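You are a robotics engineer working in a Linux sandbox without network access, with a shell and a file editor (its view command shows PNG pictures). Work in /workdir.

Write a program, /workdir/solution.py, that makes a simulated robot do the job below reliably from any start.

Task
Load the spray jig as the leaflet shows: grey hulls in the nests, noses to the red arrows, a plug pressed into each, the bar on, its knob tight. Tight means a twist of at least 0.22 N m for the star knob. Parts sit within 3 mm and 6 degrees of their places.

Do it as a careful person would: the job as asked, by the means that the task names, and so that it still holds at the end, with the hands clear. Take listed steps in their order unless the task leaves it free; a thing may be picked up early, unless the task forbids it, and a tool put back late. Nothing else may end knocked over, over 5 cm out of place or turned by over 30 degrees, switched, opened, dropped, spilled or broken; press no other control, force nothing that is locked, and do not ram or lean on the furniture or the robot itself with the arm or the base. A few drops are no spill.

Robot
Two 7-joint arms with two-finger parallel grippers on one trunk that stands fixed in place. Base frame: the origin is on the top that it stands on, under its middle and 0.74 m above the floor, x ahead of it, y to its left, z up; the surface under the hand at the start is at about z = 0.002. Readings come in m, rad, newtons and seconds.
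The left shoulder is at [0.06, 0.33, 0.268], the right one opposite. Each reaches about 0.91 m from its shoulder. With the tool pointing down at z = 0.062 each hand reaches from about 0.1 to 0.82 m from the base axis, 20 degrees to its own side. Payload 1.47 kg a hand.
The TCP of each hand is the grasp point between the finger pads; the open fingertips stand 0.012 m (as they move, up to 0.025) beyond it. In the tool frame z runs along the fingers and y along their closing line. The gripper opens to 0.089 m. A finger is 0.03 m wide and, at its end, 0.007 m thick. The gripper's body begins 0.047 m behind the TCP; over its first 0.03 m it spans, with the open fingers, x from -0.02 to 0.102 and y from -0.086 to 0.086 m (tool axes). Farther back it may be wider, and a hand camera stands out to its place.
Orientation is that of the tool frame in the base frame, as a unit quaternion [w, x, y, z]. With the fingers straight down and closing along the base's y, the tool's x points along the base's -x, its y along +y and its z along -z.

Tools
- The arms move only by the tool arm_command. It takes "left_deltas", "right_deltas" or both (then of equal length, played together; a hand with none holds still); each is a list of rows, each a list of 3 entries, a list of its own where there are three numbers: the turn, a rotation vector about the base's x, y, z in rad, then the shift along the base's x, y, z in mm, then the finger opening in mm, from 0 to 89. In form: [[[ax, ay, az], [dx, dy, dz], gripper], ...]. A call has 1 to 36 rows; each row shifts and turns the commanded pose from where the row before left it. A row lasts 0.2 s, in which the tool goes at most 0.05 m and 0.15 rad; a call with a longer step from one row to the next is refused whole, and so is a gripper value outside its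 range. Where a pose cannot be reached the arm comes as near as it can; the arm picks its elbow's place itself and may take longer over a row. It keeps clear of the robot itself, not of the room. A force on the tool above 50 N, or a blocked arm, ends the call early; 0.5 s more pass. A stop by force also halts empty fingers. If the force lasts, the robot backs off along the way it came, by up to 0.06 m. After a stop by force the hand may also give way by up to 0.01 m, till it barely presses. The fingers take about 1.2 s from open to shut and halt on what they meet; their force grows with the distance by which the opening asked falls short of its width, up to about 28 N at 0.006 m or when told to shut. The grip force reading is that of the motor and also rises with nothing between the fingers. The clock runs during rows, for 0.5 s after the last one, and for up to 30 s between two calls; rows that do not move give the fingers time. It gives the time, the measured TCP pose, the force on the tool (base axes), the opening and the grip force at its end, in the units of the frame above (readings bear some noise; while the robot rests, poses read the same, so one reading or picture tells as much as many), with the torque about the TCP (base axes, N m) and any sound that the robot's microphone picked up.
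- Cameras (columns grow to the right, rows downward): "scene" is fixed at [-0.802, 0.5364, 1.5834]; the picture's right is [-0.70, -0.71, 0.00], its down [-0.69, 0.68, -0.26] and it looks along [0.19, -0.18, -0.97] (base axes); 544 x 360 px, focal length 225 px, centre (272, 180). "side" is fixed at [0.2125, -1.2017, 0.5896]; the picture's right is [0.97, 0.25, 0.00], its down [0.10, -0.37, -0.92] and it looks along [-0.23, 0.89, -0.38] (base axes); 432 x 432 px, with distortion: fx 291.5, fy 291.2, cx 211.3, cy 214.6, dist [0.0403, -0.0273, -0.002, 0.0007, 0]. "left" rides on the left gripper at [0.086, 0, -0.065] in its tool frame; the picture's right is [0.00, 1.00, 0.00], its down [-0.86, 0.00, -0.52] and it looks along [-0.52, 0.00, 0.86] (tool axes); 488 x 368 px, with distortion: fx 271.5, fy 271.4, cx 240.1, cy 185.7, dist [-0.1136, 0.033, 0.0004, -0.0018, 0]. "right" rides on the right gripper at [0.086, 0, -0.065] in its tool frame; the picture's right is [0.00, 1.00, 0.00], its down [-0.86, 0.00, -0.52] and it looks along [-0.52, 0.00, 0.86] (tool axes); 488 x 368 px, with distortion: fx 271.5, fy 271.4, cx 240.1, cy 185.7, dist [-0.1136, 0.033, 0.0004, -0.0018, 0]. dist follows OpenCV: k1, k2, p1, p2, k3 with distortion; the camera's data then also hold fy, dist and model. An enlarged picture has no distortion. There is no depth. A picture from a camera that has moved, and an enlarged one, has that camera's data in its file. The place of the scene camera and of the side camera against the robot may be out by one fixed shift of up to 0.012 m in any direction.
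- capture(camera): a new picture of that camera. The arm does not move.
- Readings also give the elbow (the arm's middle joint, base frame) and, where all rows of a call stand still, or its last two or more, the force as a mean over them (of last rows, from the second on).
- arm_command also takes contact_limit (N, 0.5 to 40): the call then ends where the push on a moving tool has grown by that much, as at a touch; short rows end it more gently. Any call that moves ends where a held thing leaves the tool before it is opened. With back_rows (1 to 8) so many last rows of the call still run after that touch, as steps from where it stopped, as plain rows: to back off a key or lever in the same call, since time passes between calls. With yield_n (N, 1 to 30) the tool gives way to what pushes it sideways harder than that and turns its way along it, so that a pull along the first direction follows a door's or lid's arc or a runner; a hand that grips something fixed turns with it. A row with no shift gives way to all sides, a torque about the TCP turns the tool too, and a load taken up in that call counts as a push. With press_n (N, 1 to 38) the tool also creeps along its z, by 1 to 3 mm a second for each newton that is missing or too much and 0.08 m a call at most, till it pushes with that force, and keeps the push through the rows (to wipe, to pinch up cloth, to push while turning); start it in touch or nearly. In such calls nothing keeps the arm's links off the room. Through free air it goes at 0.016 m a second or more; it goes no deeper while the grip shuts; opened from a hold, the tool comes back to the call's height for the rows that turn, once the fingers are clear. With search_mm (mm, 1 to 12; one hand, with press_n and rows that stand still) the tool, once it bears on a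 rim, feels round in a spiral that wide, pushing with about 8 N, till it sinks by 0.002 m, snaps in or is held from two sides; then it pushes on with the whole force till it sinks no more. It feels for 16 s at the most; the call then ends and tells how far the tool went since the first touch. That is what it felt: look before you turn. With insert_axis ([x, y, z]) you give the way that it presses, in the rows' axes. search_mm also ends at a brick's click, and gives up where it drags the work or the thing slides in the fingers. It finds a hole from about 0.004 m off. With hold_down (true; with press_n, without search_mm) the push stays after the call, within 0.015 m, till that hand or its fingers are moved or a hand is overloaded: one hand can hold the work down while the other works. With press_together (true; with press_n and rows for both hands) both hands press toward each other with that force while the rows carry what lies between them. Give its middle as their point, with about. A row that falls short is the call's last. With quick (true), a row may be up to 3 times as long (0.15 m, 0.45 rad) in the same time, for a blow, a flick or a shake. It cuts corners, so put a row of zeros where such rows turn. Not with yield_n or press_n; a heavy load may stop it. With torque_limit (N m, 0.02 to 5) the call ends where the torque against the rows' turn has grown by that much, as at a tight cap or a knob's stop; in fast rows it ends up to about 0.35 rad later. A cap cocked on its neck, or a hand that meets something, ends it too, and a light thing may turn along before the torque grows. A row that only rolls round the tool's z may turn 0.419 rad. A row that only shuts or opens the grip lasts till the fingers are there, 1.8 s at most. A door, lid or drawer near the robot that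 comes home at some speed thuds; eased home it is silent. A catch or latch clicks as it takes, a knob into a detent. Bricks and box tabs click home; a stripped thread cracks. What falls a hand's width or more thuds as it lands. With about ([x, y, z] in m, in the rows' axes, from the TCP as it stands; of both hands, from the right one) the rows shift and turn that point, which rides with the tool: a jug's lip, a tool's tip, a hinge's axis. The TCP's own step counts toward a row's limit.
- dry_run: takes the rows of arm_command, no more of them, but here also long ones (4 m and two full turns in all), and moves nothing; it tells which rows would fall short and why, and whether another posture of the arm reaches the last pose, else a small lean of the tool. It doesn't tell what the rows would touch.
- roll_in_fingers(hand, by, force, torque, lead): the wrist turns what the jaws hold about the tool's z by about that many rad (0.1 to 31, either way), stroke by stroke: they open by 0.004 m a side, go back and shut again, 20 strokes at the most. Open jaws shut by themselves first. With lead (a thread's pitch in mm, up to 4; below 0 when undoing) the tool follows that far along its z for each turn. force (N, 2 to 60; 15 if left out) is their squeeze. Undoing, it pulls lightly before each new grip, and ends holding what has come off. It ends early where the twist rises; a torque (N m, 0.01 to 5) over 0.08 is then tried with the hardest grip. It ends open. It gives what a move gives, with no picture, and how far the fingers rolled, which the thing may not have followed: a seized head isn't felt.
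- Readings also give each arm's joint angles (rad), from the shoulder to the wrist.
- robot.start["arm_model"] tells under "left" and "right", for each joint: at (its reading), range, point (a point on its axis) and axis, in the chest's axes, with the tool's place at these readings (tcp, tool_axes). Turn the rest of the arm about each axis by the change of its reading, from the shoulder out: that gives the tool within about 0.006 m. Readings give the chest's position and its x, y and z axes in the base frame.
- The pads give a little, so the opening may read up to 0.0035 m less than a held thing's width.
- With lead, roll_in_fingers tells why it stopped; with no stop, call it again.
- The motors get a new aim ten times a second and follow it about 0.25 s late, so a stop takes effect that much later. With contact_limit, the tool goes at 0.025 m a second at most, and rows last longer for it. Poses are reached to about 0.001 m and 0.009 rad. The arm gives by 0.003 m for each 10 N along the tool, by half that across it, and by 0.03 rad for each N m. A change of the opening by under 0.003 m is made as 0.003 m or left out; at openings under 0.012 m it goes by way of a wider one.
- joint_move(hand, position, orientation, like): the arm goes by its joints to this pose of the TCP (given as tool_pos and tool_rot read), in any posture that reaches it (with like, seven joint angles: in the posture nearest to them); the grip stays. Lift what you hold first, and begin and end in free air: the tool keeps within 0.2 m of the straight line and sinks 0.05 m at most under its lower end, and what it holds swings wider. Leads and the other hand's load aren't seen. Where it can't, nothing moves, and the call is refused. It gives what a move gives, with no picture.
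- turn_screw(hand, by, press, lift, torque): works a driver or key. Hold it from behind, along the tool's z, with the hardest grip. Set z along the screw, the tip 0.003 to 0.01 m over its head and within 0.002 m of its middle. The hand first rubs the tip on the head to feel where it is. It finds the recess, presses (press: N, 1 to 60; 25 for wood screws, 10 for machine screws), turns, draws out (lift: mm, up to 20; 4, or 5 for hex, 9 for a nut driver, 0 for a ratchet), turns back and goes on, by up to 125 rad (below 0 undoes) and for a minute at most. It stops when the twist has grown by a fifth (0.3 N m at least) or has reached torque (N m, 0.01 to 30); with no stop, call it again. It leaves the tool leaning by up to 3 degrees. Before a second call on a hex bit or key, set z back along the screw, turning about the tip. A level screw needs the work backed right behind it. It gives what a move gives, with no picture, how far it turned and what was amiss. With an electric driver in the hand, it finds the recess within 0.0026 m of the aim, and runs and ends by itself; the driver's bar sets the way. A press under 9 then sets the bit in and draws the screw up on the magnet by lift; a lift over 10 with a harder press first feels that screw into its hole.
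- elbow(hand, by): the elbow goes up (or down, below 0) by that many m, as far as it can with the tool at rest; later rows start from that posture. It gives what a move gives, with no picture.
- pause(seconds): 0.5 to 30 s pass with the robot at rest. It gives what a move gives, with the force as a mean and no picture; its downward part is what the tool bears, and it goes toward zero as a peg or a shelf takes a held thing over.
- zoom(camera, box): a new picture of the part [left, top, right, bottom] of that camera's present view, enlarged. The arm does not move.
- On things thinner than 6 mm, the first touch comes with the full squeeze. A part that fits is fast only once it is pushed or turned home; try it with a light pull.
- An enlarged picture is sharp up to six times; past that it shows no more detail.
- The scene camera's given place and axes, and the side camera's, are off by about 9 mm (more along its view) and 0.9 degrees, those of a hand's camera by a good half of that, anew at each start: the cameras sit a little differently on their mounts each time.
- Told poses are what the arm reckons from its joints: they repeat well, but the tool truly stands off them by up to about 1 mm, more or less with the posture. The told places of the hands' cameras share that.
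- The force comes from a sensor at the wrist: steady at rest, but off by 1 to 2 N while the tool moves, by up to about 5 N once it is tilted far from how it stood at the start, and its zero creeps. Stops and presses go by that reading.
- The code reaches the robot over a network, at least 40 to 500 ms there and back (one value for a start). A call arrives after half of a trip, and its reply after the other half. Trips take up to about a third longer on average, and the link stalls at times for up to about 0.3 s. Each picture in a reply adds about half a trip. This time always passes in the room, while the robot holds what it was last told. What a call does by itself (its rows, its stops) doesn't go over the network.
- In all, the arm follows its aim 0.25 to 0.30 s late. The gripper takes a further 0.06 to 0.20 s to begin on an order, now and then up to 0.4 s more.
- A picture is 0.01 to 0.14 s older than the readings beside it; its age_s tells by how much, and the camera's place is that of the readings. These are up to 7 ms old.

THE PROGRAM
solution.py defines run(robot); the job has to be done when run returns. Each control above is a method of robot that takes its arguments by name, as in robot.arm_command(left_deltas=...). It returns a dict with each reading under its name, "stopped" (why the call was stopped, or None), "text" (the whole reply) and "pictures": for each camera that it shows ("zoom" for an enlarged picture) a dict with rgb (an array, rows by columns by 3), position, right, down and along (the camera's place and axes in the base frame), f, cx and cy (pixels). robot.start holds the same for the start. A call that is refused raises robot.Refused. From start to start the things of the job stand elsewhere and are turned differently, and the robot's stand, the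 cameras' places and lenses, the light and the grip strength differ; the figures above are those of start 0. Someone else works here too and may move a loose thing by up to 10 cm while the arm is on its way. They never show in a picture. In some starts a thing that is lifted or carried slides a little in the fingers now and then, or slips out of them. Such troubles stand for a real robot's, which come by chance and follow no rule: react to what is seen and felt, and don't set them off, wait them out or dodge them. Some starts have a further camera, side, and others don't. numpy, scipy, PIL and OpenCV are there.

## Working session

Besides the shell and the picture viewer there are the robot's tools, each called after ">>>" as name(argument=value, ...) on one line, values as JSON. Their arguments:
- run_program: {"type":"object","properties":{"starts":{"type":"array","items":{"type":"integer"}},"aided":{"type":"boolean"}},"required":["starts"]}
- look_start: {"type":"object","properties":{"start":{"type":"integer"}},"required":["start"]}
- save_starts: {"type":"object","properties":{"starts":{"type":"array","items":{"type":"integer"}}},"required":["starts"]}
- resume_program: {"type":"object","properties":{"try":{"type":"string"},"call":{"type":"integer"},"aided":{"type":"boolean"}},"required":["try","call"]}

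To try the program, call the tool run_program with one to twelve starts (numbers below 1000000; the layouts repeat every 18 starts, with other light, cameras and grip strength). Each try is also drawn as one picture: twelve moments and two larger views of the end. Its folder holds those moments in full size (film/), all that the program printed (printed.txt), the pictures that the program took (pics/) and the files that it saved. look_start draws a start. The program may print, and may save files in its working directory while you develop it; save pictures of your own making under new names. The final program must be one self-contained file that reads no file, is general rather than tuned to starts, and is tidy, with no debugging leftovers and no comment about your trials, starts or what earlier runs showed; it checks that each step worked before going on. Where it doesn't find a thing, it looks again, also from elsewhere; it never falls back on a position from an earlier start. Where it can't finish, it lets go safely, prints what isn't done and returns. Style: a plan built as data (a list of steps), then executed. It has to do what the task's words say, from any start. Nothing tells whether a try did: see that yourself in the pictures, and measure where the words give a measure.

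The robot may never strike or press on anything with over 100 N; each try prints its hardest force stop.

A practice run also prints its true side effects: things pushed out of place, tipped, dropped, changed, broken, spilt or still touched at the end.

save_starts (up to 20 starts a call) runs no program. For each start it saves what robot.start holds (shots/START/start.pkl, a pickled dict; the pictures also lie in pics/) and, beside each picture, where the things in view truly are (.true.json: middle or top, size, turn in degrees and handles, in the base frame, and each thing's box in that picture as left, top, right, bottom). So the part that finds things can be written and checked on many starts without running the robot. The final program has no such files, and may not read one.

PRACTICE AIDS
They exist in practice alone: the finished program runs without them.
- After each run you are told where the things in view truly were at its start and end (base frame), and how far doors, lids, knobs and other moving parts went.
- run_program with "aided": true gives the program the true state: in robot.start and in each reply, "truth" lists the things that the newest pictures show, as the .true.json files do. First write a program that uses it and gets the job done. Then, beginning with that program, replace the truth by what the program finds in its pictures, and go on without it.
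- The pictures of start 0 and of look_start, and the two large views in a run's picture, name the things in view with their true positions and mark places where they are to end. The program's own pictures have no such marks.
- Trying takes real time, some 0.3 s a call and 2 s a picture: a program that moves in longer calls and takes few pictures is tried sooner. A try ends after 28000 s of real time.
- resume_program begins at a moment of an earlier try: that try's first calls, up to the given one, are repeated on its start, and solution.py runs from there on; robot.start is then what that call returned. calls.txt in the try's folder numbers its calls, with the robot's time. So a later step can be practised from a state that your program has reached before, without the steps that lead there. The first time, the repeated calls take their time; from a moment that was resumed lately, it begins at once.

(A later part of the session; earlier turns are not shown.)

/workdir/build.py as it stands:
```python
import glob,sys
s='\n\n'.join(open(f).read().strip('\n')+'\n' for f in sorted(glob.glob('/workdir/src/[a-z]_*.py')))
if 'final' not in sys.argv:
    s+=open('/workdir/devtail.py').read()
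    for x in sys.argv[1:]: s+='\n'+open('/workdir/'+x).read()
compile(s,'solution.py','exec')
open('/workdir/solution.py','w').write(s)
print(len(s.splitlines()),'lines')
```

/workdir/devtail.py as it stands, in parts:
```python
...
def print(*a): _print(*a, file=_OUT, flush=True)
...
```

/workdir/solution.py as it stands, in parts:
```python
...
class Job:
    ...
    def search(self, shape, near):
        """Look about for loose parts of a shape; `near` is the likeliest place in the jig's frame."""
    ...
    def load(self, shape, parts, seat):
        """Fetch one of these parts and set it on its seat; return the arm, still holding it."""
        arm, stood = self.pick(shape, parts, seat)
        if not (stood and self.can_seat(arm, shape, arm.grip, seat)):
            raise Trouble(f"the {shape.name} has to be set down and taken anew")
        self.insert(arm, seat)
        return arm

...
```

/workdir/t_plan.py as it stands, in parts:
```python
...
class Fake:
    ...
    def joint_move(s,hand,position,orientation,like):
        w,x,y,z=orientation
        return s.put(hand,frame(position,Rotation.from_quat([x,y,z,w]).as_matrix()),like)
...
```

>>> run_program(starts=[72,74,75,76,77,78,79,80,81,82,83,84], aided=false)

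```text
start 72: the program ran to its end; ended at 595 s after 272 calls; force stops 0; side effects: none; picture: runs/041_start72/film.png
truly, at the start (base frame, m): primed hull middle [0.313, 0.486, 0.017], turned -70.0 degrees; primed hull middle [0.338, 0.408, 0.017], turned -75.0 degrees; primed hull middle [0.456, -0.237, 0.017], turned 100.0 degrees; primed hull middle [0.468, -0.318, 0.017], turned -84.0 degrees; clamp bar middle [0.438, 0.065, 0.008], turned -96.0 degrees; masking plug middle [0.199, 0.45, 0.015], turned -72.0 degrees; masking plug middle [0.224, 0.372, 0.015], turned -72.0 degrees; masking plug middle [0.338, -0.254, 0.015], turned -82.0 degrees; masking plug middle [0.349, -0.335, 0.015], turned -82.0 degrees; star knob middle [0.158, -0.115, 0.011], turned 157.0 degrees; leaflet middle [0.599, 0.06, 0.133], turned -91.0 degrees; blue kitting tray middle [0.418, -0.284, 0.007], turned -82.0 degrees; blue kitting tray middle [0.283, 0.434, 0.007], turned -72.0 degrees
truly, at the end (base frame, m): primed hull middle [0.319, 0.18, 0.021], turned -90.0 degrees; primed hull middle [0.319, 0.106, 0.021], turned -90.0 degrees; primed hull middle [0.319, -0.06, 0.021], turned -90.0 degrees; primed hull middle [0.319, 0.014, 0.021], turned -90.0 degrees; clamp bar middle [0.315, 0.059, 0.048], turned -90.0 degrees; masking plug middle [0.315, 0.014, 0.033], turned -52.0 degrees; masking plug middle [0.315, -0.06, 0.033], turned -21.0 degrees; star knob middle [0.315, 0.06, 0.065], turned 152.0 degrees; blue kitting tray middle [0.283, 0.434, 0.007], turned -72.0 degrees; blue kitting tray middle [0.418, -0.284, 0.007], turned -82.0 degrees; shipping label middle [0.209, -0.66, 0.075], turned -90.0 degrees; label feeder middle [0.235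, -0.66, 0.038], turned -90.0 degrees
Done: jig located with the right camera
Done: jig located with the left camera
Done: hull in nest 2
Done: hull in nest 1
Done: hull in nest 3
Done: hull in nest 4
Done: plug in hull 3
Done: plug in hull 4
Done: plug in hull 2
Done: plug in hull 1
Done: hull 1 centred
Done: hull 2 centred
Done: hull 3 centred
Done: hull 4 centred
Done: bar on its posts
Done: knob tight
Done: hands clear

start 74: the program ran to its end; ended at 631 s after 282 calls; force stops 0; side effects: none; picture: runs/041_start74/film.png
truly, at the start (base frame, m): primed hull middle [0.367, 0.358, 0.017], turned -63.0 degrees; primed hull middle [0.402, 0.283, 0.017], turned -68.0 degrees; primed hull middle [0.344, -0.356, 0.017], turned 97.0 degrees; primed hull middle [0.351, -0.438, 0.017], turned -87.0 degrees; clamp bar middle [0.485, -0.109, 0.008], turned -89.0 degrees; masking plug middle [0.259, 0.307, 0.015], turned -65.0 degrees; masking plug middle [0.293, 0.233, 0.015], turned -65.0 degrees; masking plug middle [0.224, -0.366, 0.015], turned -85.0 degrees; masking plug middle [0.231, -0.448, 0.015], turned -85.0 degrees; star knob middle [0.224, 0.022, 0.012], turned -175.0 degrees; blue kitting tray middle [0.303, -0.401, 0.007], turned -85.0 degrees; leaflet middle [0.647, 0.0, 0.133], turned -89.0 degrees; blue kitting tray middle [0.344, 0.302, 0.007], turned -65.0 degrees
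truly, at the end (base frame, m): primed hull middle [0.369, 0.006, 0.021], turned -90.0 degrees; primed hull middle [0.369, 0.08, 0.021], turned -90.0 degrees; primed hull middle [0.369, -0.086, 0.021], turned -90.0 degrees; primed hull middle [0.368, -0.16, 0.021], turned -90.0 degrees; clamp bar middle [0.366, -0.04, 0.048], turned -90.0 degrees; masking plug middle [0.365, 0.006, 0.033], turned -125.0 degrees; masking plug middle [0.364, -0.16, 0.033], turned -95.0 degrees; masking plug middle [0.365, 0.08, 0.033], turned -25.0 degrees; masking plug middle [0.365, -0.086, 0.033], turned -25.0 degrees; star knob middle [0.365, -0.04, 0.065], turned -18.0 degrees; blue kitting tray middle [0.303, -0.401, 0.007], turned -85.0 degrees; blue kitting tray middle [0.344, 0.302, 0.007], turned -65.0 degrees; shipping label middle [0.259, -0.76, 0.075], turned -90.0 degrees; label feeder middle [0.285, -0.76, 0.038], turned -90.0 degrees; green model box middle [0.074, -0.72, 0.021], turned -2.0 degrees
Done: jig located with the right camera
Done: jig located with the left camera
Done: hull in nest 2
Done: hull in nest 1
Done: hull in nest 3
Done: hull in nest 4
Done: plug in hull 3
Done: plug in hull 4
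Done: plug in hull 2
Done: plug in hull 1
Done: hull 1 centred
Done: hull 2 centred
Done: hull 3 centred
Done: hull 4 centred
Done: bar on its posts
knob tight: the knob is not where it was seen
Done: knob tight
Done: hands clear

start 75: the program ran to its end; ended at 556 s after 275 calls; force stops 0; side effects: none; picture: runs/041_start75/film.png
truly, at the start (base frame, m): primed hull middle [0.348, 0.384, 0.017], turned -97.0 degrees; primed hull middle [0.335, 0.304, 0.017], turned -102.0 degrees; primed hull middle [0.355, -0.275, 0.017], turned 102.0 degrees; primed hull middle [0.369, -0.356, 0.017], turned -82.0 degrees; clamp bar middle [0.51, 0.041, 0.008], turned -91.0 degrees; masking plug middle [0.23, 0.404, 0.015], turned -99.0 degrees; masking plug middle [0.217, 0.323, 0.015], turned -99.0 degrees; masking plug middle [0.237, -0.295, 0.015], turned -80.0 degrees; masking plug middle [0.251, -0.376, 0.015], turned -80.0 degrees; star knob middle [0.178, 0.058, 0.011], turned 75.0 degrees; leaflet middle [0.643, -0.027, 0.133], turned -88.0 degrees; blue kitting tray middle [0.297, 0.351, 0.007], turned -99.0 degrees; blue kitting tray middle [0.318, -0.323, 0.007], turned -80.0 degrees
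truly, at the end (base frame, m): primed hull middle [0.37, 0.13, 0.021], turned -90.0 degrees; primed hull middle [0.369, 0.056, 0.021], turned -90.0 degrees; primed hull middle [0.369, -0.035, 0.021], turned -90.0 degrees; primed hull middle [0.368, -0.11, 0.021], turned -90.0 degrees; clamp bar middle [0.365, 0.009, 0.048], turned -90.0 degrees; masking plug middle [0.366, 0.13, 0.033], turned -159.0 degrees; masking plug middle [0.365, 0.056, 0.033], turned -130.0 degrees; masking plug middle [0.365, -0.035, 0.033], turned -50.0 degrees; masking plug middle [0.364, -0.11, 0.033], turned -49.0 degrees; star knob middle [0.365, 0.01, 0.065], turned 31.0 degrees; blue kitting tray middle [0.318, -0.323, 0.007], turned -80.0 degrees; blue kitting tray middle [0.297, 0.351, 0.007], turned -99.0 degrees; shipping label middle [0.259, -0.71, 0.075], turned -90.0 degrees; label feeder middle [0.285, -0.71, 0.038], turned -90.0 degrees; green model box middle [0.074, -0.67, 0.021], turned -2.0 degrees
Done: jig located with the right camera
Done: jig located with the left camera
Done: hull in nest 2
Done: hull in nest 1
Done: hull in nest 3
Done: hull in nest 4
Done: plug in hull 3
Done: plug in hull 4
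Done: plug in hull 2
Done: plug in hull 1
Done: hull 1 centred
Done: hull 2 centred
Done: hull 3 centred
Done: hull 4 centred
Done: bar on its posts
Done: knob tight
Done: hands clear

start 76: the program ran to its end; ended at 570 s after 265 calls; force stops 0; side effects: none; picture: runs/041_start76/film.png
truly, at the start (base frame, m): primed hull middle [0.348, 0.402, 0.017], turned -95.0 degrees; primed hull middle [0.338, 0.321, 0.017], turned -100.0 degrees; primed hull middle [0.37, -0.316, 0.017], turned 83.0 degrees; primed hull middle [0.357, -0.397, 0.017], turned -101.0 degrees; clamp bar middle [0.453, -0.014, 0.008], turned -84.0 degrees; masking plug middle [0.229, 0.417, 0.015], turned -97.0 degrees; star knob middle [0.192, -0.136, 0.012], turned -145.0 degrees; leaflet middle [0.601, -0.035, 0.133], turned -90.0 degrees; blue kitting tray middle [0.299, 0.367, 0.007], turned -97.0 degrees; blue kitting tray middle [0.319, -0.35, 0.007], turned -99.0 degrees
truly, at the end (base frame, m): primed hull middle [0.318, 0.056, 0.021], turned -90.0 degrees; primed hull middle [0.319, 0.13, 0.021], turned -90.0 degrees; primed hull middle [0.319, -0.036, 0.021], turned -90.0 degrees; primed hull middle [0.319, -0.11, 0.021], turned -90.0 degrees; clamp bar middle [0.314, 0.009, 0.048], turned -90.0 degrees; masking plug middle [0.315, -0.11, 0.033], turned -70.0 degrees; masking plug middle [0.315, -0.036, 0.033], turned -10.0 degrees; star knob middle [0.315, 0.01, 0.065], turned -151.0 degrees; blue kitting tray middle [0.319, -0.35, 0.007], turned -99.0 degrees; blue kitting tray middle [0.299, 0.367, 0.007], turned -97.0 degrees; shipping label middle [0.209, -0.71, 0.075], turned -90.0 degrees; label feeder middle [0.235, -0.71, 0.038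], turned -90.0 degrees
Done: jig located with the right camera
Done: jig located with the left camera
hull in nest 2: the hull is not where it was seen
Done: hull in nest 2
Done: hull in nest 1
Done: hull in nest 3
Done: hull in nest 4
Done: plug in hull 3
Done: plug in hull 4
Done: plug in hull 2
Done: plug in hull 1
Done: hull 1 centred
Done: hull 2 centred
Done: hull 3 centred
Done: hull 4 centred
Done: bar on its posts
Done: knob tight
Done: hands clear

start 77: the program ran to its end; ended at 652 s after 278 calls; force stops 0; side effects: none; picture: runs/041_start77/film.png
truly, at the start (base frame, m): primed hull middle [0.366, 0.371, 0.017], turned -86.0 degrees; primed hull middle [0.368, 0.289, 0.017], turned -91.0 degrees; primed hull middle [0.387, -0.374, 0.017], turned 91.0 degrees; primed hull middle [0.385, -0.456, 0.017], turned -93.0 degrees; clamp bar middle [0.503, -0.081, 0.008], turned -89.0 degrees; masking plug middle [0.246, 0.367, 0.015], turned -88.0 degrees; masking plug middle [0.248, 0.285, 0.015], turned -88.0 degrees; masking plug middle [0.267, -0.371, 0.015], turned -91.0 degrees; masking plug middle [0.265, -0.453, 0.015], turned -91.0 degrees; star knob middle [0.125, 0.032, 0.011], turned 24.0 degrees; blue kitting tray middle [0.341, -0.414, 0.007], turned -91.0 degrees; leaflet middle [0.641, -0.12, 0.133], turned -91.0 degrees; blue kitting tray middle [0.322, 0.328, 0.007], turned -88.0 degrees
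truly, at the end (base frame, m): primed hull middle [0.369, 0.006, 0.021], turned -90.0 degrees; primed hull middle [0.369, 0.08, 0.021], turned -90.0 degrees; primed hull middle [0.369, -0.086, 0.021], turned -90.0 degrees; primed hull middle [0.369, -0.16, 0.021], turned -90.0 degrees; clamp bar middle [0.365, -0.04, 0.048], turned -90.0 degrees; masking plug middle [0.365, 0.006, 0.033], turned -147.0 degrees; masking plug middle [0.365, 0.08, 0.033], turned -118.0 degrees; masking plug middle [0.365, -0.086, 0.033], turned -61.0 degrees; masking plug middle [0.365, -0.16, 0.033], turned -31.0 degrees; blue kitting tray middle [0.341, -0.414, 0.007], turned -91.0 degrees; blue kitting tray middle [0.322, 0.328, 0.007], turned -88.0 degrees; shipping label middle [0.259, -0.76, 0.075], turned -90.0 degrees; label feeder middle [0.285, -0.76, 0.038], turned -90.0 degrees; green model box middle [0.074, -0.72, 0.021], turned -2.0 degrees
Done: jig located with the right camera
Done: jig located with the left camera
Done: hull in nest 2
Done: hull in nest 1
Done: hull in nest 3
Done: hull in nest 4
Done: plug in hull 3
Done: plug in hull 4
Done: plug in hull 2
Done: plug in hull 1
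Done: hull 1 centred
Done: hull 2 centred
Done: hull 3 centred
Done: hull 4 centred
Done: bar on its posts
Done: knob tight
Done: hands clear

start 78: the program ran to its end; ended at 555 s after 260 calls; force stops 0; side effects: none; picture: runs/041_start78/film.png
truly, at the start (base frame, m): primed hull middle [0.418, 0.328, 0.017], turned -82.0 degrees; primed hull middle [0.426, 0.246, 0.017], turned -87.0 degrees; primed hull middle [0.324, -0.352, 0.017], turned 84.0 degrees; primed hull middle [0.312, -0.433, 0.017], turned -100.0 degrees; clamp bar middle [0.462, -0.058, 0.008], turned -89.0 degrees; masking plug middle [0.299, 0.316, 0.015], turned -84.0 degrees; masking plug middle [0.307, 0.234, 0.015], turned -84.0 degrees; masking plug middle [0.205, -0.334, 0.015], turned -98.0 degrees; masking plug middle [0.193, -0.415, 0.015], turned -98.0 degrees; star knob middle [0.188, -0.129, 0.011], turned 15.0 degrees; blue kitting tray middle [0.274, -0.386, 0.007], turned -98.0 degrees; leaflet middle [0.638, -0.049, 0.133], turned -89.0 degrees; blue kitting tray middle [0.377, 0.282, 0.007], turned -84.0 degrees
truly, at the end (base frame, m): primed hull middle [0.37, 0.08, 0.021], turned -90.0 degrees; primed hull middle [0.369, 0.006, 0.021], turned -90.0 degrees; primed hull middle [0.369, -0.16, 0.021], turned -90.0 degrees; primed hull middle [0.369, -0.085, 0.021], turned -90.0 degrees; clamp bar middle [0.365, -0.04, 0.048], turned -90.0 degrees; masking plug middle [0.366, 0.08, 0.033], turned -112.0 degrees; masking plug middle [0.365, -0.16, 0.033], turned -69.0 degrees; masking plug middle [0.365, -0.085, 0.033], turned -39.0 degrees; star knob middle [0.365, -0.04, 0.065], turned -28.0 degrees; blue kitting tray middle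 [0.377, 0.282, 0.007], turned -84.0 degrees; blue kitting tray middle [0.274, -0.385, 0.007], turned -98.0 degrees; shipping label middle [0.259, -0.76, 0.075], turned -90.0 degrees; label feeder middle [0.285, -0.76, 0.038], turned -90.0 degrees; green model box middle [0.074, -0.72, 0.021], turned -2.0 degrees
Done: jig located with the right camera
Done: jig located with the left camera
Done: hull in nest 2
Done: hull in nest 1
Done: hull in nest 3
Done: hull in nest 4
Done: plug in hull 3
Done: plug in hull 4
Done: plug in hull 2
Done: plug in hull 1
Done: hull 1 centred
Done: hull 2 centred
Done: hull 3 centred
Done: hull 4 centred
Done: bar on its posts
Done: knob tight
Done: hands clear

start 79: the program ran to its end; ended at 604 s after 282 calls; force stops 0; side effects: none; picture: runs/041_start79/film.png
truly, at the start (base frame, m): primed hull middle [0.334, 0.429, 0.017], turned -63.0 degrees; primed hull middle [0.369, 0.355, 0.017], turned -68.0 degrees; primed hull middle [0.365, -0.31, 0.017], turned 79.0 degrees; primed hull middle [0.346, -0.39, 0.017], turned -105.0 degrees; clamp bar middle [0.503, 0.003, 0.008], turned -92.0 degrees; masking plug middle [0.226, 0.377, 0.015], turned -65.0 degrees; masking plug middle [0.261, 0.303, 0.015], turned -65.0 degrees; masking plug middle [0.248, -0.283, 0.015], turned -103.0 degrees; masking plug middle [0.229, -0.363, 0.015], turned -103.0 degrees; star knob middle [0.205, -0.043, 0.011], turned 175.0 degrees; leaflet middle [0.638, -0.09, 0.133], turned -89.0 degrees; blue kitting tray middle [0.312, -0.34, 0.007], turned -103.0 degrees; blue kitting tray middle [0.311, 0.372, 0.007], turned -65.0 degrees
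truly, at the end (base frame, m): primed hull middle [0.369, 0.056, 0.021], turned -90.0 degrees; primed hull middle [0.369, 0.13, 0.021], turned -90.0 degrees; primed hull middle [0.369, -0.036, 0.021], turned -90.0 degrees; primed hull middle [0.369, -0.11, 0.021], turned -90.0 degrees; clamp bar middle [0.365, 0.009, 0.048], turned -90.0 degrees; masking plug middle [0.365, 0.13, 0.033], turned -125.0 degrees; masking plug middle [0.365, 0.056, 0.033], turned -94.0 degrees; masking plug middle [0.365, -0.11, 0.033], turned -73.0 degrees; masking plug middle [0.365, -0.036, 0.033], turned -74.0 degrees; star knob middle [0.365, 0.01, 0.065], turned 152.0 degrees; blue kitting tray middle [0.311, 0.372, 0.007], turned -65.0 degrees; blue kitting tray middle [0.312, -0.34, 0.007], turned -103.0 degrees; shipping label middle [0.259, -0.71, 0.075], turned -90.0 degrees; label feeder middle [0.285, -0.71, 0.038], turned -90.0 degrees; green model box middle [0.074, -0.67, 0.021], turned -2.0 degrees
Done: jig located with the right camera
Done: jig located with the left camera
Done: hull in nest 2
Done: hull in nest 1
Done: hull in nest 3
Done: hull in nest 4
plug in hull 3: the plug is not where it was seen
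Done: plug in hull 3
Done: plug in hull 4
Done: plug in hull 2
Done: plug in hull 1
Done: hull 1 centred
Done: hull 2 centred
Done: hull 3 centred
Done: hull 4 centred
Done: bar on its posts
Done: knob tight
Done: hands clear

start 80: the program ran to its end; ended at 650 s after 263 calls; force stops 0; side effects: none; picture: runs/041_start80/film.png
truly, at the start (base frame, m): primed hull middle [0.473, 0.425, 0.017], turned -72.0 degrees; primed hull middle [0.497, 0.346, 0.017], turned -77.0 degrees; primed hull middle [0.432, -0.316, 0.017], turned 85.0 degrees; primed hull middle [0.421, -0.397, 0.017], turned -99.0 degrees; clamp bar middle [0.48, -0.011, 0.008], turned -94.0 degrees; masking plug middle [0.358, 0.391, 0.015], turned -74.0 degrees; masking plug middle [0.382, 0.312, 0.015], turned -74.0 degrees; masking plug middle [0.313, -0.3, 0.015], turned -97.0 degrees; masking plug middle [0.302, -0.381, 0.015], turned -97.0 degrees; star knob middle [0.159, -0.034, 0.011], turned 150.0 degrees; leaflet middle [0.639, -0.009, 0.133], turned -90.0 degrees; blue kitting tray middle [0.382, -0.35, 0.007], turned -97.0 degrees; blue kitting tray middle [0.442, 0.373, 0.007], turned -74.0 degrees
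truly, at the end (base frame, m): primed hull middle [0.37, 0.056, 0.021], turned -90.0 degrees; primed hull middle [0.37, 0.13, 0.021], turned -90.0 degrees; primed hull middle [0.369, -0.036, 0.021], turned -90.0 degrees; primed hull middle [0.37, -0.11, 0.021], turned -90.0 degrees; clamp bar middle [0.366, 0.01, 0.048], turned -90.0 degrees; masking plug middle [0.365, -0.036, 0.033], turned -68.0 degrees; masking plug middle [0.366, -0.11, 0.033], turned -71.0 degrees; star knob middle [0.365, 0.01, 0.065], turned 152.0 degrees; blue kitting tray middle [0.382, -0.351, 0.007], turned -97.0 degrees; blue kitting tray middle [0.442, 0.373, 0.007], turned -74.0 degrees; shipping label middle [0.259, -0.71, 0.075], turned -90.0 degrees; label feeder middle [0.285, -0.71, 0.038], turned -90.0 degrees; green model box middle [0.074, -0.67, 0.021], turned -2.0 degrees
Done: jig located with the right camera
Done: jig located with the left camera
Done: hull in nest 2
Done: hull in nest 1
Done: hull in nest 3
Done: hull in nest 4
Done: plug in hull 3
Done: plug in hull 4
Done: plug in hull 2
Done: plug in hull 1
Done: hull 1 centred
Done: hull 2 centred
Done: hull 3 centred
Done: hull 4 centred
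Done: bar on its posts
Done: knob tight
Done: hands clear

start 81: the program ran to its end; ended at 670 s after 279 calls; force stops 0; side effects: none; picture: runs/041_start81/film.png
truly, at the start (base frame, m): primed hull middle [0.321, 0.483, 0.017], turned -77.0 degrees; primed hull middle [0.336, 0.403, 0.017], turned -82.0 degrees; primed hull middle [0.479, -0.179, 0.017], turned 92.0 degrees; primed hull middle [0.479, -0.261, 0.017], turned -92.0 degrees; clamp bar middle [0.478, 0.139, 0.008], turned -89.0 degrees; masking plug middle [0.218, 0.38, 0.015], turned -79.0 degrees; masking plug middle [0.359, -0.179, 0.015], turned -90.0 degrees; masking plug middle [0.359, -0.261, 0.015], turned -90.0 degrees; star knob middle [0.108, -0.02, 0.011], turned 122.0 degrees; leaflet middle [0.638, 0.142, 0.133], turned -89.0 degrees; blue kitting tray middle [0.285, 0.435, 0.007], turned -79.0 degrees; blue kitting tray middle [0.434, -0.22, 0.007], turned -90.0 degrees
truly, at the end (base frame, m): primed hull middle [0.369, 0.23, 0.021], turned -90.0 degrees; primed hull middle [0.369, 0.156, 0.021], turned -90.0 degrees; primed hull middle [0.368, 0.064, 0.021], turned -90.0 degrees; primed hull middle [0.368, -0.01, 0.021], turned -90.0 degrees; clamp bar middle [0.365, 0.109, 0.048], turned -90.0 degrees; masking plug middle [0.364, 0.064, 0.033], turned -30.0 degrees; star knob middle [0.365, 0.11, 0.065], turned 29.0 degrees; blue kitting tray middle [0.285, 0.434, 0.007], turned -79.0 degrees; blue kitting tray middle [0.434, -0.22, 0.007], turned -90.0 degrees; shipping label middle [0.259, -0.61, 0.075], turned -90.0 degrees; label feeder middle [0.285, -0.61, 0.038], turned -90.0 degrees; green model box middle [0.074, -0.57, 0.021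], turned -2.0 degrees
Done: jig located with the right camera
Done: jig located with the left camera
Done: hull in nest 2
Done: hull in nest 1
Done: hull in nest 3
Done: hull in nest 4
Done: plug in hull 3
Done: plug in hull 4
Done: plug in hull 2
Done: plug in hull 1
Done: hull 1 centred
Done: hull 2 centred
Done: hull 3 centred
Done: hull 4 centred
Done: bar on its posts
Done: knob tight
Done: hands clear

start 82: the program ran to its end; ended at 550 s after 279 calls; force stops 0; side effects: none; picture: runs/041_start82/film.png
truly, at the start (base frame, m): primed hull middle [0.387, 0.362, 0.017], turned -72.0 degrees; primed hull middle [0.409, 0.283, 0.017], turned -77.0 degrees; primed hull middle [0.352, -0.315, 0.017], turned 97.0 degrees; primed hull middle [0.359, -0.397, 0.017], turned -87.0 degrees; clamp bar middle [0.484, -0.024, 0.008], turned -92.0 degrees; masking plug middle [0.271, 0.329, 0.015], turned -74.0 degrees; masking plug middle [0.294, 0.25, 0.015], turned -74.0 degrees; masking plug middle [0.233, -0.325, 0.015], turned -85.0 degrees; masking plug middle [0.24, -0.407, 0.015], turned -85.0 degrees; star knob middle [0.239, 0.006, 0.012], turned 32.0 degrees; blue kitting tray middle [0.311, -0.36, 0.007], turned -85.0 degrees; blue kitting tray middle [0.355, 0.31, 0.007], turned -74.0 degrees; leaflet middle [0.642, -0.041, 0.133], turned -91.0 degrees
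truly, at the end (base frame, m): primed hull middle [0.369, 0.006, 0.021], turned -90.0 degrees; primed hull middle [0.369, 0.08, 0.021], turned -90.0 degrees; primed hull middle [0.37, -0.086, 0.021], turned -90.0 degrees; primed hull middle [0.369, -0.16, 0.021], turned -90.0 degrees; clamp bar middle [0.365, -0.041, 0.048], turned -90.0 degrees; masking plug middle [0.365, 0.08, 0.033], turned -75.0 degrees; masking plug middle [0.366, -0.086, 0.033], turned -55.0 degrees; masking plug middle [0.365, -0.16, 0.033], turned -25.0 degrees; star knob middle [0.365, -0.04, 0.065], turned 30.0 degrees; blue kitting tray middle [0.355, 0.31, 0.007], turned -74.0 degrees; blue kitting tray middle [0.311, -0.36, 0.007], turned -85.0 degrees; shipping label middle [0.259, -0.76, 0.075], turned -90.0 degrees; label feeder middle [0.285, -0.76, 0.038], turned -90.0 degrees; green model box middle [0.074, -0.72, 0.021], turned -2.0 degrees
Done: jig located with the right camera
Done: jig located with the left camera
Done: hull in nest 2
Done: hull in nest 1
Done: hull in nest 3
hull in nest 4: the hull is not where it was seen
Done: hull in nest 4
Done: plug in hull 3
Done: plug in hull 4
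Done: plug in hull 2
Done: plug in hull 1
Done: hull 1 centred
Done: hull 2 centred
Done: hull 3 centred
Done: hull 4 centred
Done: bar on its posts
Done: knob tight
Done: hands clear

start 83: the program ran to its end; ended at 637 s after 284 calls; force stops 0; side effects: none; picture: runs/041_start83/film.png
truly, at the start (base frame, m): primed hull middle [0.336, 0.397, 0.017], turned -105.0 degrees; primed hull middle [0.313, 0.319, 0.017], turned -110.0 degrees; primed hull middle [0.445, -0.335, 0.017], turned 70.0 degrees; primed hull middle [0.415, -0.411, 0.017], turned -114.0 degrees; clamp bar middle [0.501, 0.068, 0.008], turned -95.0 degrees; masking plug middle [0.334, -0.29, 0.015], turned -112.0 degrees; masking plug middle [0.303, -0.366, 0.015], turned -112.0 degrees; star knob middle [0.179, -0.23, 0.011], turned 5.0 degrees; blue kitting tray middle [0.281, 0.371, 0.007], turned -107.0 degrees; leaflet middle [0.648, 0.01, 0.133], turned -90.0 degrees; blue kitting tray middle [0.388, -0.356, 0.007], turned -112.0 degrees
truly, at the end (base frame, m): primed hull middle [0.37, 0.13, 0.021], turned -90.0 degrees; primed hull middle [0.369, 0.056, 0.021], turned -90.0 degrees; primed hull middle [0.369, -0.11, 0.021], turned -90.0 degrees; primed hull middle [0.369, -0.036, 0.021], turned -90.0 degrees; clamp bar middle [0.366, 0.009, 0.048], turned -90.0 degrees; masking plug middle [0.365, -0.036, 0.033], turned -85.0 degrees; masking plug middle [0.365, -0.11, 0.033], turned -82.0 degrees; star knob middle [0.365, 0.01, 0.065], turned -90.0 degrees; blue kitting tray middle [0.388, -0.356, 0.007], turned -112.0 degrees; blue kitting tray middle [0.281, 0.371, 0.007], turned -107.0 degrees; shipping label middle [0.259, -0.71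, 0.075], turned -90.0 degrees; label feeder middle [0.285, -0.71, 0.038], turned -90.0 degrees; green model box middle [0.074, -0.67, 0.021], turned -2.0 degrees
Done: jig located with the right camera
Done: jig located with the left camera
Done: hull in nest 2
Done: hull in nest 1
Done: hull in nest 3
Done: hull in nest 4
plug in hull 3: the plug is not where it was seen
Done: plug in hull 3
Done: plug in hull 4
Done: plug in hull 2
Done: plug in hull 1
Done: hull 1 centred
Done: hull 2 centred
Done: hull 3 centred
Done: hull 4 centred
Done: bar on its posts
knob tight: the left arm can't get there
Done: knob tight
Done: hands clear

start 84: the program ran to its end; ended at 637 s after 281 calls; force stops 0; side effects: none; picture: runs/041_start84/film.png
truly, at the start (base frame, m): primed hull middle [0.353, 0.381, 0.017], turned -68.0 degrees; primed hull middle [0.382, 0.304, 0.017], turned -73.0 degrees; primed hull middle [0.334, -0.384, 0.017], turned 69.0 degrees; primed hull middle [0.303, -0.46, 0.017], turned -115.0 degrees; clamp bar middle [0.468, -0.057, 0.008], turned -90.0 degrees; masking plug middle [0.241, 0.339, 0.015], turned -70.0 degrees; masking plug middle [0.269, 0.262, 0.015], turned -70.0 degrees; masking plug middle [0.224, -0.338, 0.015], turned -113.0 degrees; masking plug middle [0.192, -0.413, 0.015], turned -113.0 degrees; star knob middle [0.21, -0.09, 0.011], turned -47.0 degrees; blue kitting tray middle [0.325, 0.327, 0.007], turned -70.0 degrees; leaflet middle [0.637, -0.057, 0.133], turned -89.0 degrees; blue kitting tray middle [0.277, -0.404, 0.007], turned -113.0 degrees
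truly, at the end (base frame, m): primed hull middle [0.369, 0.006, 0.021], turned -90.0 degrees; primed hull middle [0.369, 0.079, 0.021], turned -90.0 degrees; primed hull middle [0.368, -0.086, 0.021], turned -90.0 degrees; primed hull middle [0.369, -0.16, 0.021], turned -90.0 degrees; clamp bar middle [0.365, -0.041, 0.048], turned -90.0 degrees; masking plug middle [0.365, 0.079, 0.033], turned -100.0 degrees; masking plug middle [0.365, 0.006, 0.033], turned -99.0 degrees; masking plug middle [0.365, -0.16, 0.033], turned -83.0 degrees; masking plug middle [0.364, -0.086, 0.033], turned -52.0 degrees; star knob middle [0.365, -0.04, 0.065], turned -86.0 degrees; blue kitting tray middle [0.325, 0.327, 0.007], turned -70.0 degrees; blue kitting tray middle [0.277, -0.405, 0.007], turned -113.0 degrees; shipping label middle [0.259, -0.76, 0.075], turned -90.0 degrees; label feeder middle [0.285, -0.76, 0.038], turned -90.0 degrees; green model box middle [0.074, -0.72, 0.021], turned -2.0 degrees
Done: jig located with the right camera
Done: jig located with the left camera
Done: hull in nest 2
Done: hull in nest 1
Done: hull in nest 3
Done: hull in nest 4
Done: plug in hull 3
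Done: plug in hull 4
Done: plug in hull 2
Done: plug in hull 1
Done: hull 1 centred
Done: hull 2 centred
Done: hull 3 centred
Done: hull 4 centred
Done: bar on its posts
Done: knob tight
Done: hands clear
```

```bash
cd /workdir && ls runs/041_start77 runs/041_start77/film && ls runs/041_start77/pics | tail -30 && tail -22 runs/041_start77/calls.txt | cut -c1-260
```

```text
runs/041_start77:
calls.txt
film
film.png
pics
printed.txt
solution.py

runs/041_start77/film:
00_0s.png
01_32s.png
02_58s.png
03_84s.png
04_108s.png
05_138s.png
06_187s.png
07_236s.png
08_294s.png
09_366s.png
10_455s.png
11_652s.png
270_left.json
270_left.png
275_right.json
275_right.png
277_right.json
277_right.png
279_right.json
279_right.png
282_right.json
282_right.png
284_right.json
284_right.png
288_right.json
288_right.png
291_right.json
291_right.png
293_right.json
293_right.png
296_right.json
296_right.png
298_right.json
298_right.png
300_right.json
300_right.png
303_right.json
303_right.png
306_right.json
306_right.png
309_right.json
309_right.png
257 444.3 s arm_command
258 444.6 s capture
259 447.1 s arm_command
260 447.4 s capture
261 449.4 s arm_command
262 451.5 s arm_command
263 451.9 s capture
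264 454.6 s joint_move
265 454.9 s capture
266 456.6 s arm_command
267 458.5 s arm_command
268 458.9 s capture
269 526.3 s roll_in_fingers
270 591.4 s roll_in_fingers
271 627.0 s roll_in_fingers
272 640.1 s roll_in_fingers
273 641.8 s arm_command
274 643.8 s arm_command
275 645.9 s joint_move
276 647.4 s arm_command
277 649.6 s arm_command
278 652.2 s joint_move
```

View /workdir/runs/041_start77/film.png

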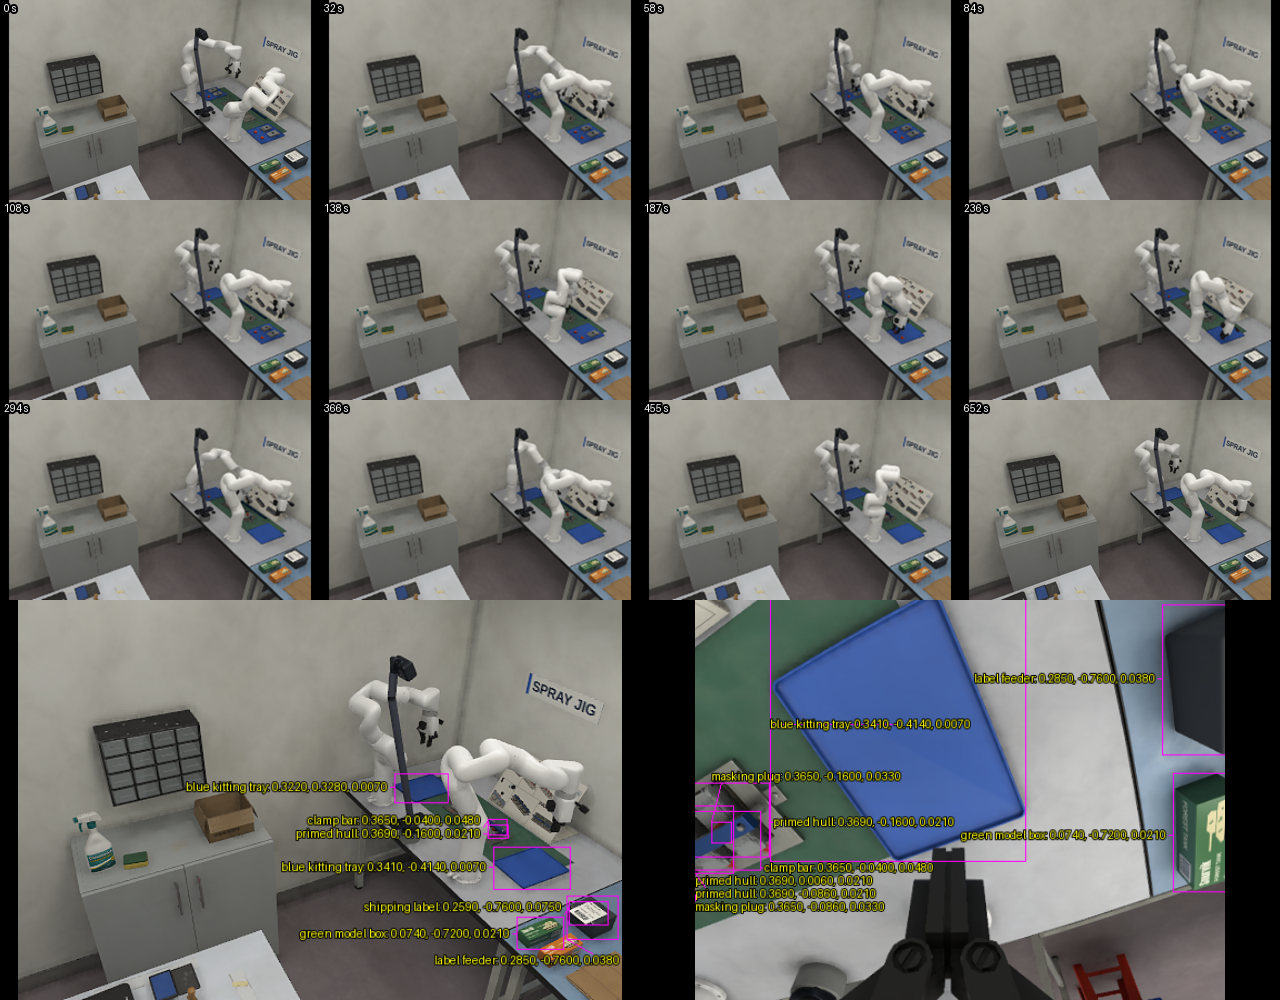

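```bash
cd /workdir && cat > look_only.py <<'E'
def run(robot):
    r = robot.joint_move(hand="left", position=[0.40, 0.02, 0.20], orientation=[0, 0, 1, 0])
    r = robot.capture(camera="left")
    for t in r.get("truth", []):
        print(t)
E
cp look_only.py solution.py
cat > mont.py <<'E'
import sys,glob,json,re,numpy as np,cv2
run=sys.argv[1]; only=sys.argv[2:]
rows=[]
JY=[6,1,-4,1,1,-4,-4,1,1,11,-4,1,-4,16,-4,-4,-4,6]
for d in sorted(glob.glob(f'runs/{run}_start*'),key=lambda d:int(d.split('start')[1])):
    s=int(d.split('start')[1])
    if only and str(s) not in only: continue
    jx=0.315 if s%18 in (0,1,4) else 0.365; jy=JY[s%18]/100
    metas=[(f,json.load(open(f))) for f in sorted(glob.glob(d+'/pics/*.json')) if re.search('left|right',f)]
    row=[]
    for dy in (-.12,-.046,.046,.12):
        p=np.array([jx,jy+dy,0.042]); best=None
        for f,m in metas:
            v=p-np.array(m['position']); z=v@m['along']
            if z<0.05 or z>0.21: continue
            u=np.array([v@m['right'],v@m['down']])/z
            if abs(u[0])<0.1 and -0.2<u[1]<0.6: 
                px=u*m['f']+[m['cx'],m['cy']]
                im=cv2.imread(f.replace('.json','.png'))
                c=im[int(px[1])-3:int(px[1])+4,int(px[0])-3:int(px[0])+4].reshape(-1,3).mean(0)
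                if c[2]>1.35*max(c[0],c[1]): best=(im,px,z,f)
        if best is None: row.append(np.zeros((130,130,3),np.uint8)); continue
        im,px,z,f=best
        k=130/(0.13/z*271)
        M=np.array([[k,0,65-k*px[0]],[0,k,65-k*px[1]]])
        t=cv2.warpAffine(im,M,(130,130))
        cv2.putText(t,f'{s}:'+f.split('/')[-1][:3],(2,12),0,0.4,(0,255,255),1)
        row.append(t)
    rows.append(np.hstack(row+[np.full((130,10,3),255,np.uint8)]))
if len(rows)%2: rows.append(rows[0]*0)
cv2.imwrite('mont.png',np.vstack([np.hstack(rows[i:i+2]) for i in range(0,len(rows),2)]))
E
python3 mont.py 041
```

```text
(no output)
```

>>> resume_program(try="041_start77", call=278, aided=true)

```text
start 77: the program ran to its end; ended at 657 s after 2 calls; force stops 0; side effects: none; picture: runs/042_start77/film.png
truly, at the start (base frame, m): primed hull middle [0.366, 0.371, 0.017], turned -86.0 degrees; primed hull middle [0.368, 0.289, 0.017], turned -91.0 degrees; primed hull middle [0.387, -0.374, 0.017], turned 91.0 degrees; primed hull middle [0.385, -0.456, 0.017], turned -93.0 degrees; clamp bar middle [0.503, -0.081, 0.008], turned -89.0 degrees; masking plug middle [0.246, 0.367, 0.015], turned -88.0 degrees; masking plug middle [0.248, 0.285, 0.015], turned -88.0 degrees; masking plug middle [0.267, -0.371, 0.015], turned -91.0 degrees; masking plug middle [0.265, -0.453, 0.015], turned -91.0 degrees; star knob middle [0.125, 0.032, 0.011], turned 24.0 degrees; blue kitting tray middle [0.341, -0.414, 0.007], turned -91.0 degrees; leaflet middle [0.641, -0.12, 0.133], turned -91.0 degrees; blue kitting tray middle [0.322, 0.328, 0.007], turned -88.0 degrees
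truly, at the end (base frame, m): primed hull middle [0.369, 0.006, 0.021], turned -90.0 degrees; primed hull middle [0.369, 0.08, 0.021], turned -90.0 degrees; primed hull middle [0.369, -0.086, 0.021], turned -90.0 degrees; primed hull middle [0.369, -0.16, 0.021], turned -90.0 degrees; clamp bar middle [0.365, -0.04, 0.048], turned -90.0 degrees; masking plug middle [0.365, 0.006, 0.033], turned -147.0 degrees; masking plug middle [0.365, 0.08, 0.033], turned -118.0 degrees; masking plug middle [0.365, -0.086, 0.033], turned -61.0 degrees; masking plug middle [0.365, -0.16, 0.033], turned -31.0 degrees; star knob middle [0.365, -0.04, 0.065], turned 33.0 degrees; blue kitting tray middle [0.341, -0.414, 0.007], turned -91.0 degrees; leaflet middle [0.641, -0.12, 0.133], turned -91.0 degrees; shipping label middle [0.259, -0.76, 0.075], turned -90.0 degrees; label feeder middle [0.285, -0.76, 0.038], turned -90.0 degrees; blue kitting tray middle [0.322, 0.328, 0.007], turned -88.0 degrees; green model box middle [0.074, -0.72, 0.021], turned -2.0 degrees
{'name': 'primed hull', 'centre': [0.369, 0.006, 0.021], 'size': [0.05, 0.104, 0.022], 'yaw': -90.0, 'tilt': 0, 'foot_top_z': [0.01, 0.032]}
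{'name': 'primed hull', 'centre': [0.369, 0.08, 0.021], 'size': [0.05, 0.104, 0.022], 'yaw': -90.0, 'tilt': 0, 'foot_top_z': [0.01, 0.032]}
{'name': 'primed hull', 'centre': [0.369, -0.086, 0.021], 'size': [0.05, 0.104, 0.022], 'yaw': -90.0, 'tilt': 0, 'foot_top_z': [0.01, 0.032]}
{'name': 'primed hull', 'centre': [0.369, -0.16, 0.021], 'size': [0.05, 0.104, 0.022], 'yaw': -90.0, 'tilt': 0, 'foot_top_z': [0.01, 0.032]}
{'name': 'clamp bar', 'centre': [0.365, -0.04, 0.048], 'size': [0.36, 0.02, 0.012], 'yaw': -90.0, 'tilt': 0, 'foot_top_z': [0.042, 0.054]}
{'name': 'masking plug', 'centre': [0.365, 0.006, 0.033], 'size': [0.026, 0.026, 0.018], 'yaw': -147.0, 'tilt': 0, 'foot_top_z': [0.024, 0.042]}
{'name': 'masking plug', 'centre': [0.365, 0.08, 0.033], 'size': [0.026, 0.026, 0.018], 'yaw': -118.0, 'tilt': 0, 'foot_top_z': [0.024, 0.042]}
{'name': 'masking plug', 'centre': [0.365, -0.086, 0.033], 'size': [0.026, 0.026, 0.018], 'yaw': -61.0, 'tilt': 0, 'foot_top_z': [0.024, 0.042]}
{'name': 'masking plug', 'centre': [0.365, -0.16, 0.033], 'size': [0.026, 0.026, 0.018], 'yaw': -31.0, 'tilt': 0, 'foot_top_z': [0.024, 0.042]}
{'name': 'star knob', 'centre': [0.365, -0.04, 0.065], 'size': [0.037, 0.032, 0.021], 'yaw': 33.0, 'tilt': 0, 'foot_top_z': [0.054, 0.075]}
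{'name': 'blue kitting tray', 'centre': [0.341, -0.414, 0.007], 'size': [0.19, 0.26, 0.011], 'yaw': -91.0, 'tilt': 0, 'foot_top_z': [0.002, 0.013]}
{'name': 'leaflet', 'centre': [0.641, -0.12, 0.133], 'size': [0.42, 0.193, 0.265], 'yaw': -91.0, 'tilt': 0, 'foot_top_z': [0.0, 0.265]}
{'name': 'shipping label', 'centre': [0.259, -0.76, 0.075], 'size': [0.076, 0.114, 0.0], 'yaw': -90.0, 'tilt': 0, 'foot_top_z': [0.075, 0.076]}
{'name': 'label feeder', 'centre': [0.285, -0.76, 0.038], 'size': [0.12, 0.118, 0.075], 'yaw': -90.0, 'tilt': 0, 'foot_top_z': [0.0, 0.075]}
{'name': 'blue kitting tray', 'centre': [0.322, 0.328, 0.007], 'size': [0.19, 0.26, 0.011], 'yaw': -88.0, 'tilt': 0, 'foot_top_z': [0.002, 0.013]}
{'name': 'green model box', 'centre': [0.074, -0.72, 0.021], 'size': [0.16, 0.056, 0.042], 'yaw': -2.0, 'tilt': 0, 'foot_top_z': [0.0, 0.042]}
```

```bash
cd /workdir && python3 build.py final && cmp solution.py runs/041_start77/solution.py && echo same
```

```text
1702 lines
same
```

View /workdir/mont.png

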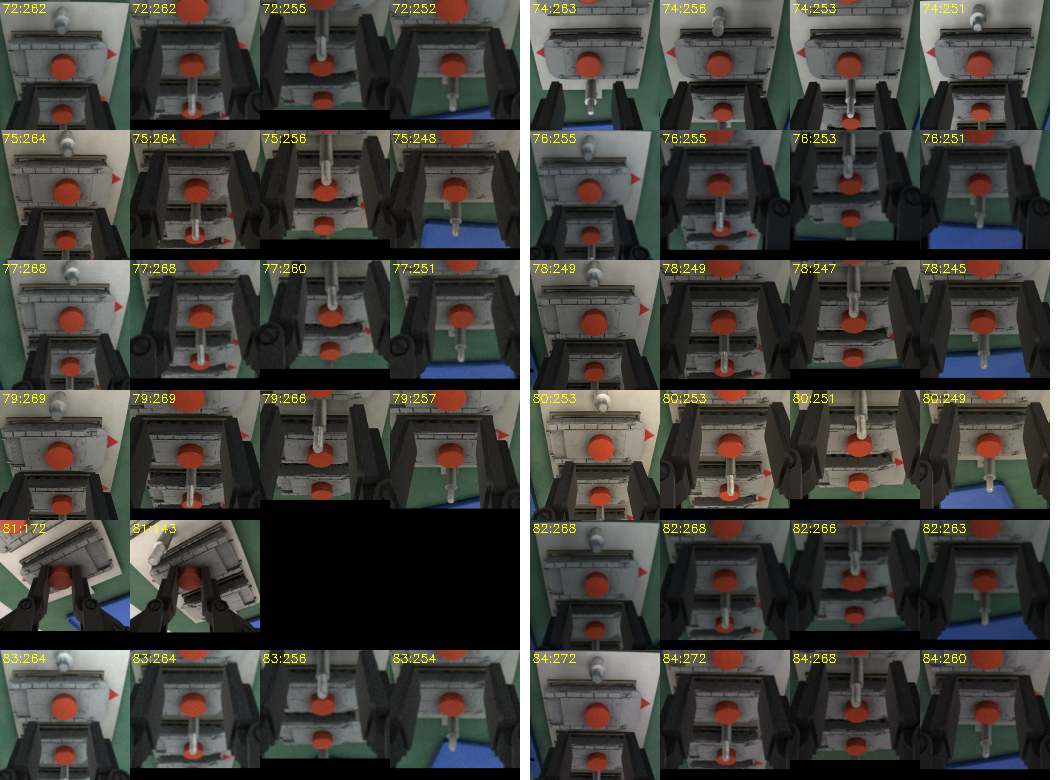

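```bash
cd /workdir && python3 - <<'E'
import glob,cv2,numpy as np
fs=sorted(glob.glob('runs/041_start81/pics/*.png'))
fs=[f for f in fs if 240<int(f.split('/')[-1][:3])<300]
print(fs)
ims=[]
for f in fs[:12]:
    im=cv2.resize(cv2.imread(f),(325,245)); cv2.putText(im,f.split('/')[-1],(2,14),0,0.5,(0,255,255),1); ims.append(im)
while len(ims)%4: ims.append(ims[0]*0)
cv2.imwrite('mont81.png',np.vstack([np.hstack(ims[i:i+4]) for i in range(0,len(ims),4)]))
E
for d in runs/041_start*; do echo $d $(grep -c roll_in $d/calls.txt) $(grep -B1 roll_in $d/calls.txt | awk '{if(p)printf "%.0f ",$2-p; p=$2}'); done
```

```text
['runs/041_start81/pics/252_left.png', 'runs/041_start81/pics/254_left.png', 'runs/041_start81/pics/256_left.png', 'runs/041_start81/pics/262_left.png', 'runs/041_start81/pics/265_left.png', 'runs/041_start81/pics/270_left.png', 'runs/041_start81/pics/272_left.png', 'runs/041_start81/pics/275_left.png', 'runs/041_start81/pics/278_left.png', 'runs/041_start81/pics/280_left.png', 'runs/041_start81/pics/283_left.png', 'runs/041_start81/pics/285_left.png', 'runs/041_start81/pics/288_left.png', 'runs/041_start81/pics/291_left.png', 'runs/041_start81/pics/294_left.png', 'runs/041_start81/pics/298_left.png']
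runs/041_start72 4 66 64 36 13
runs/041_start74 4 67 64 48 13
runs/041_start75 4 66 65 35 13
runs/041_start76 4 66 65 36 12
runs/041_start77 4 67 65 36 13
runs/041_start78 4 65 64 35 13
runs/041_start79 4 67 64 36 13
runs/041_start80 4 67 65 35 13
runs/041_start81 4 66 66 36 13
runs/041_start82 4 67 64 35 12
runs/041_start83 4 66 67 35 13
runs/041_start84 4 67 65 36 13
```

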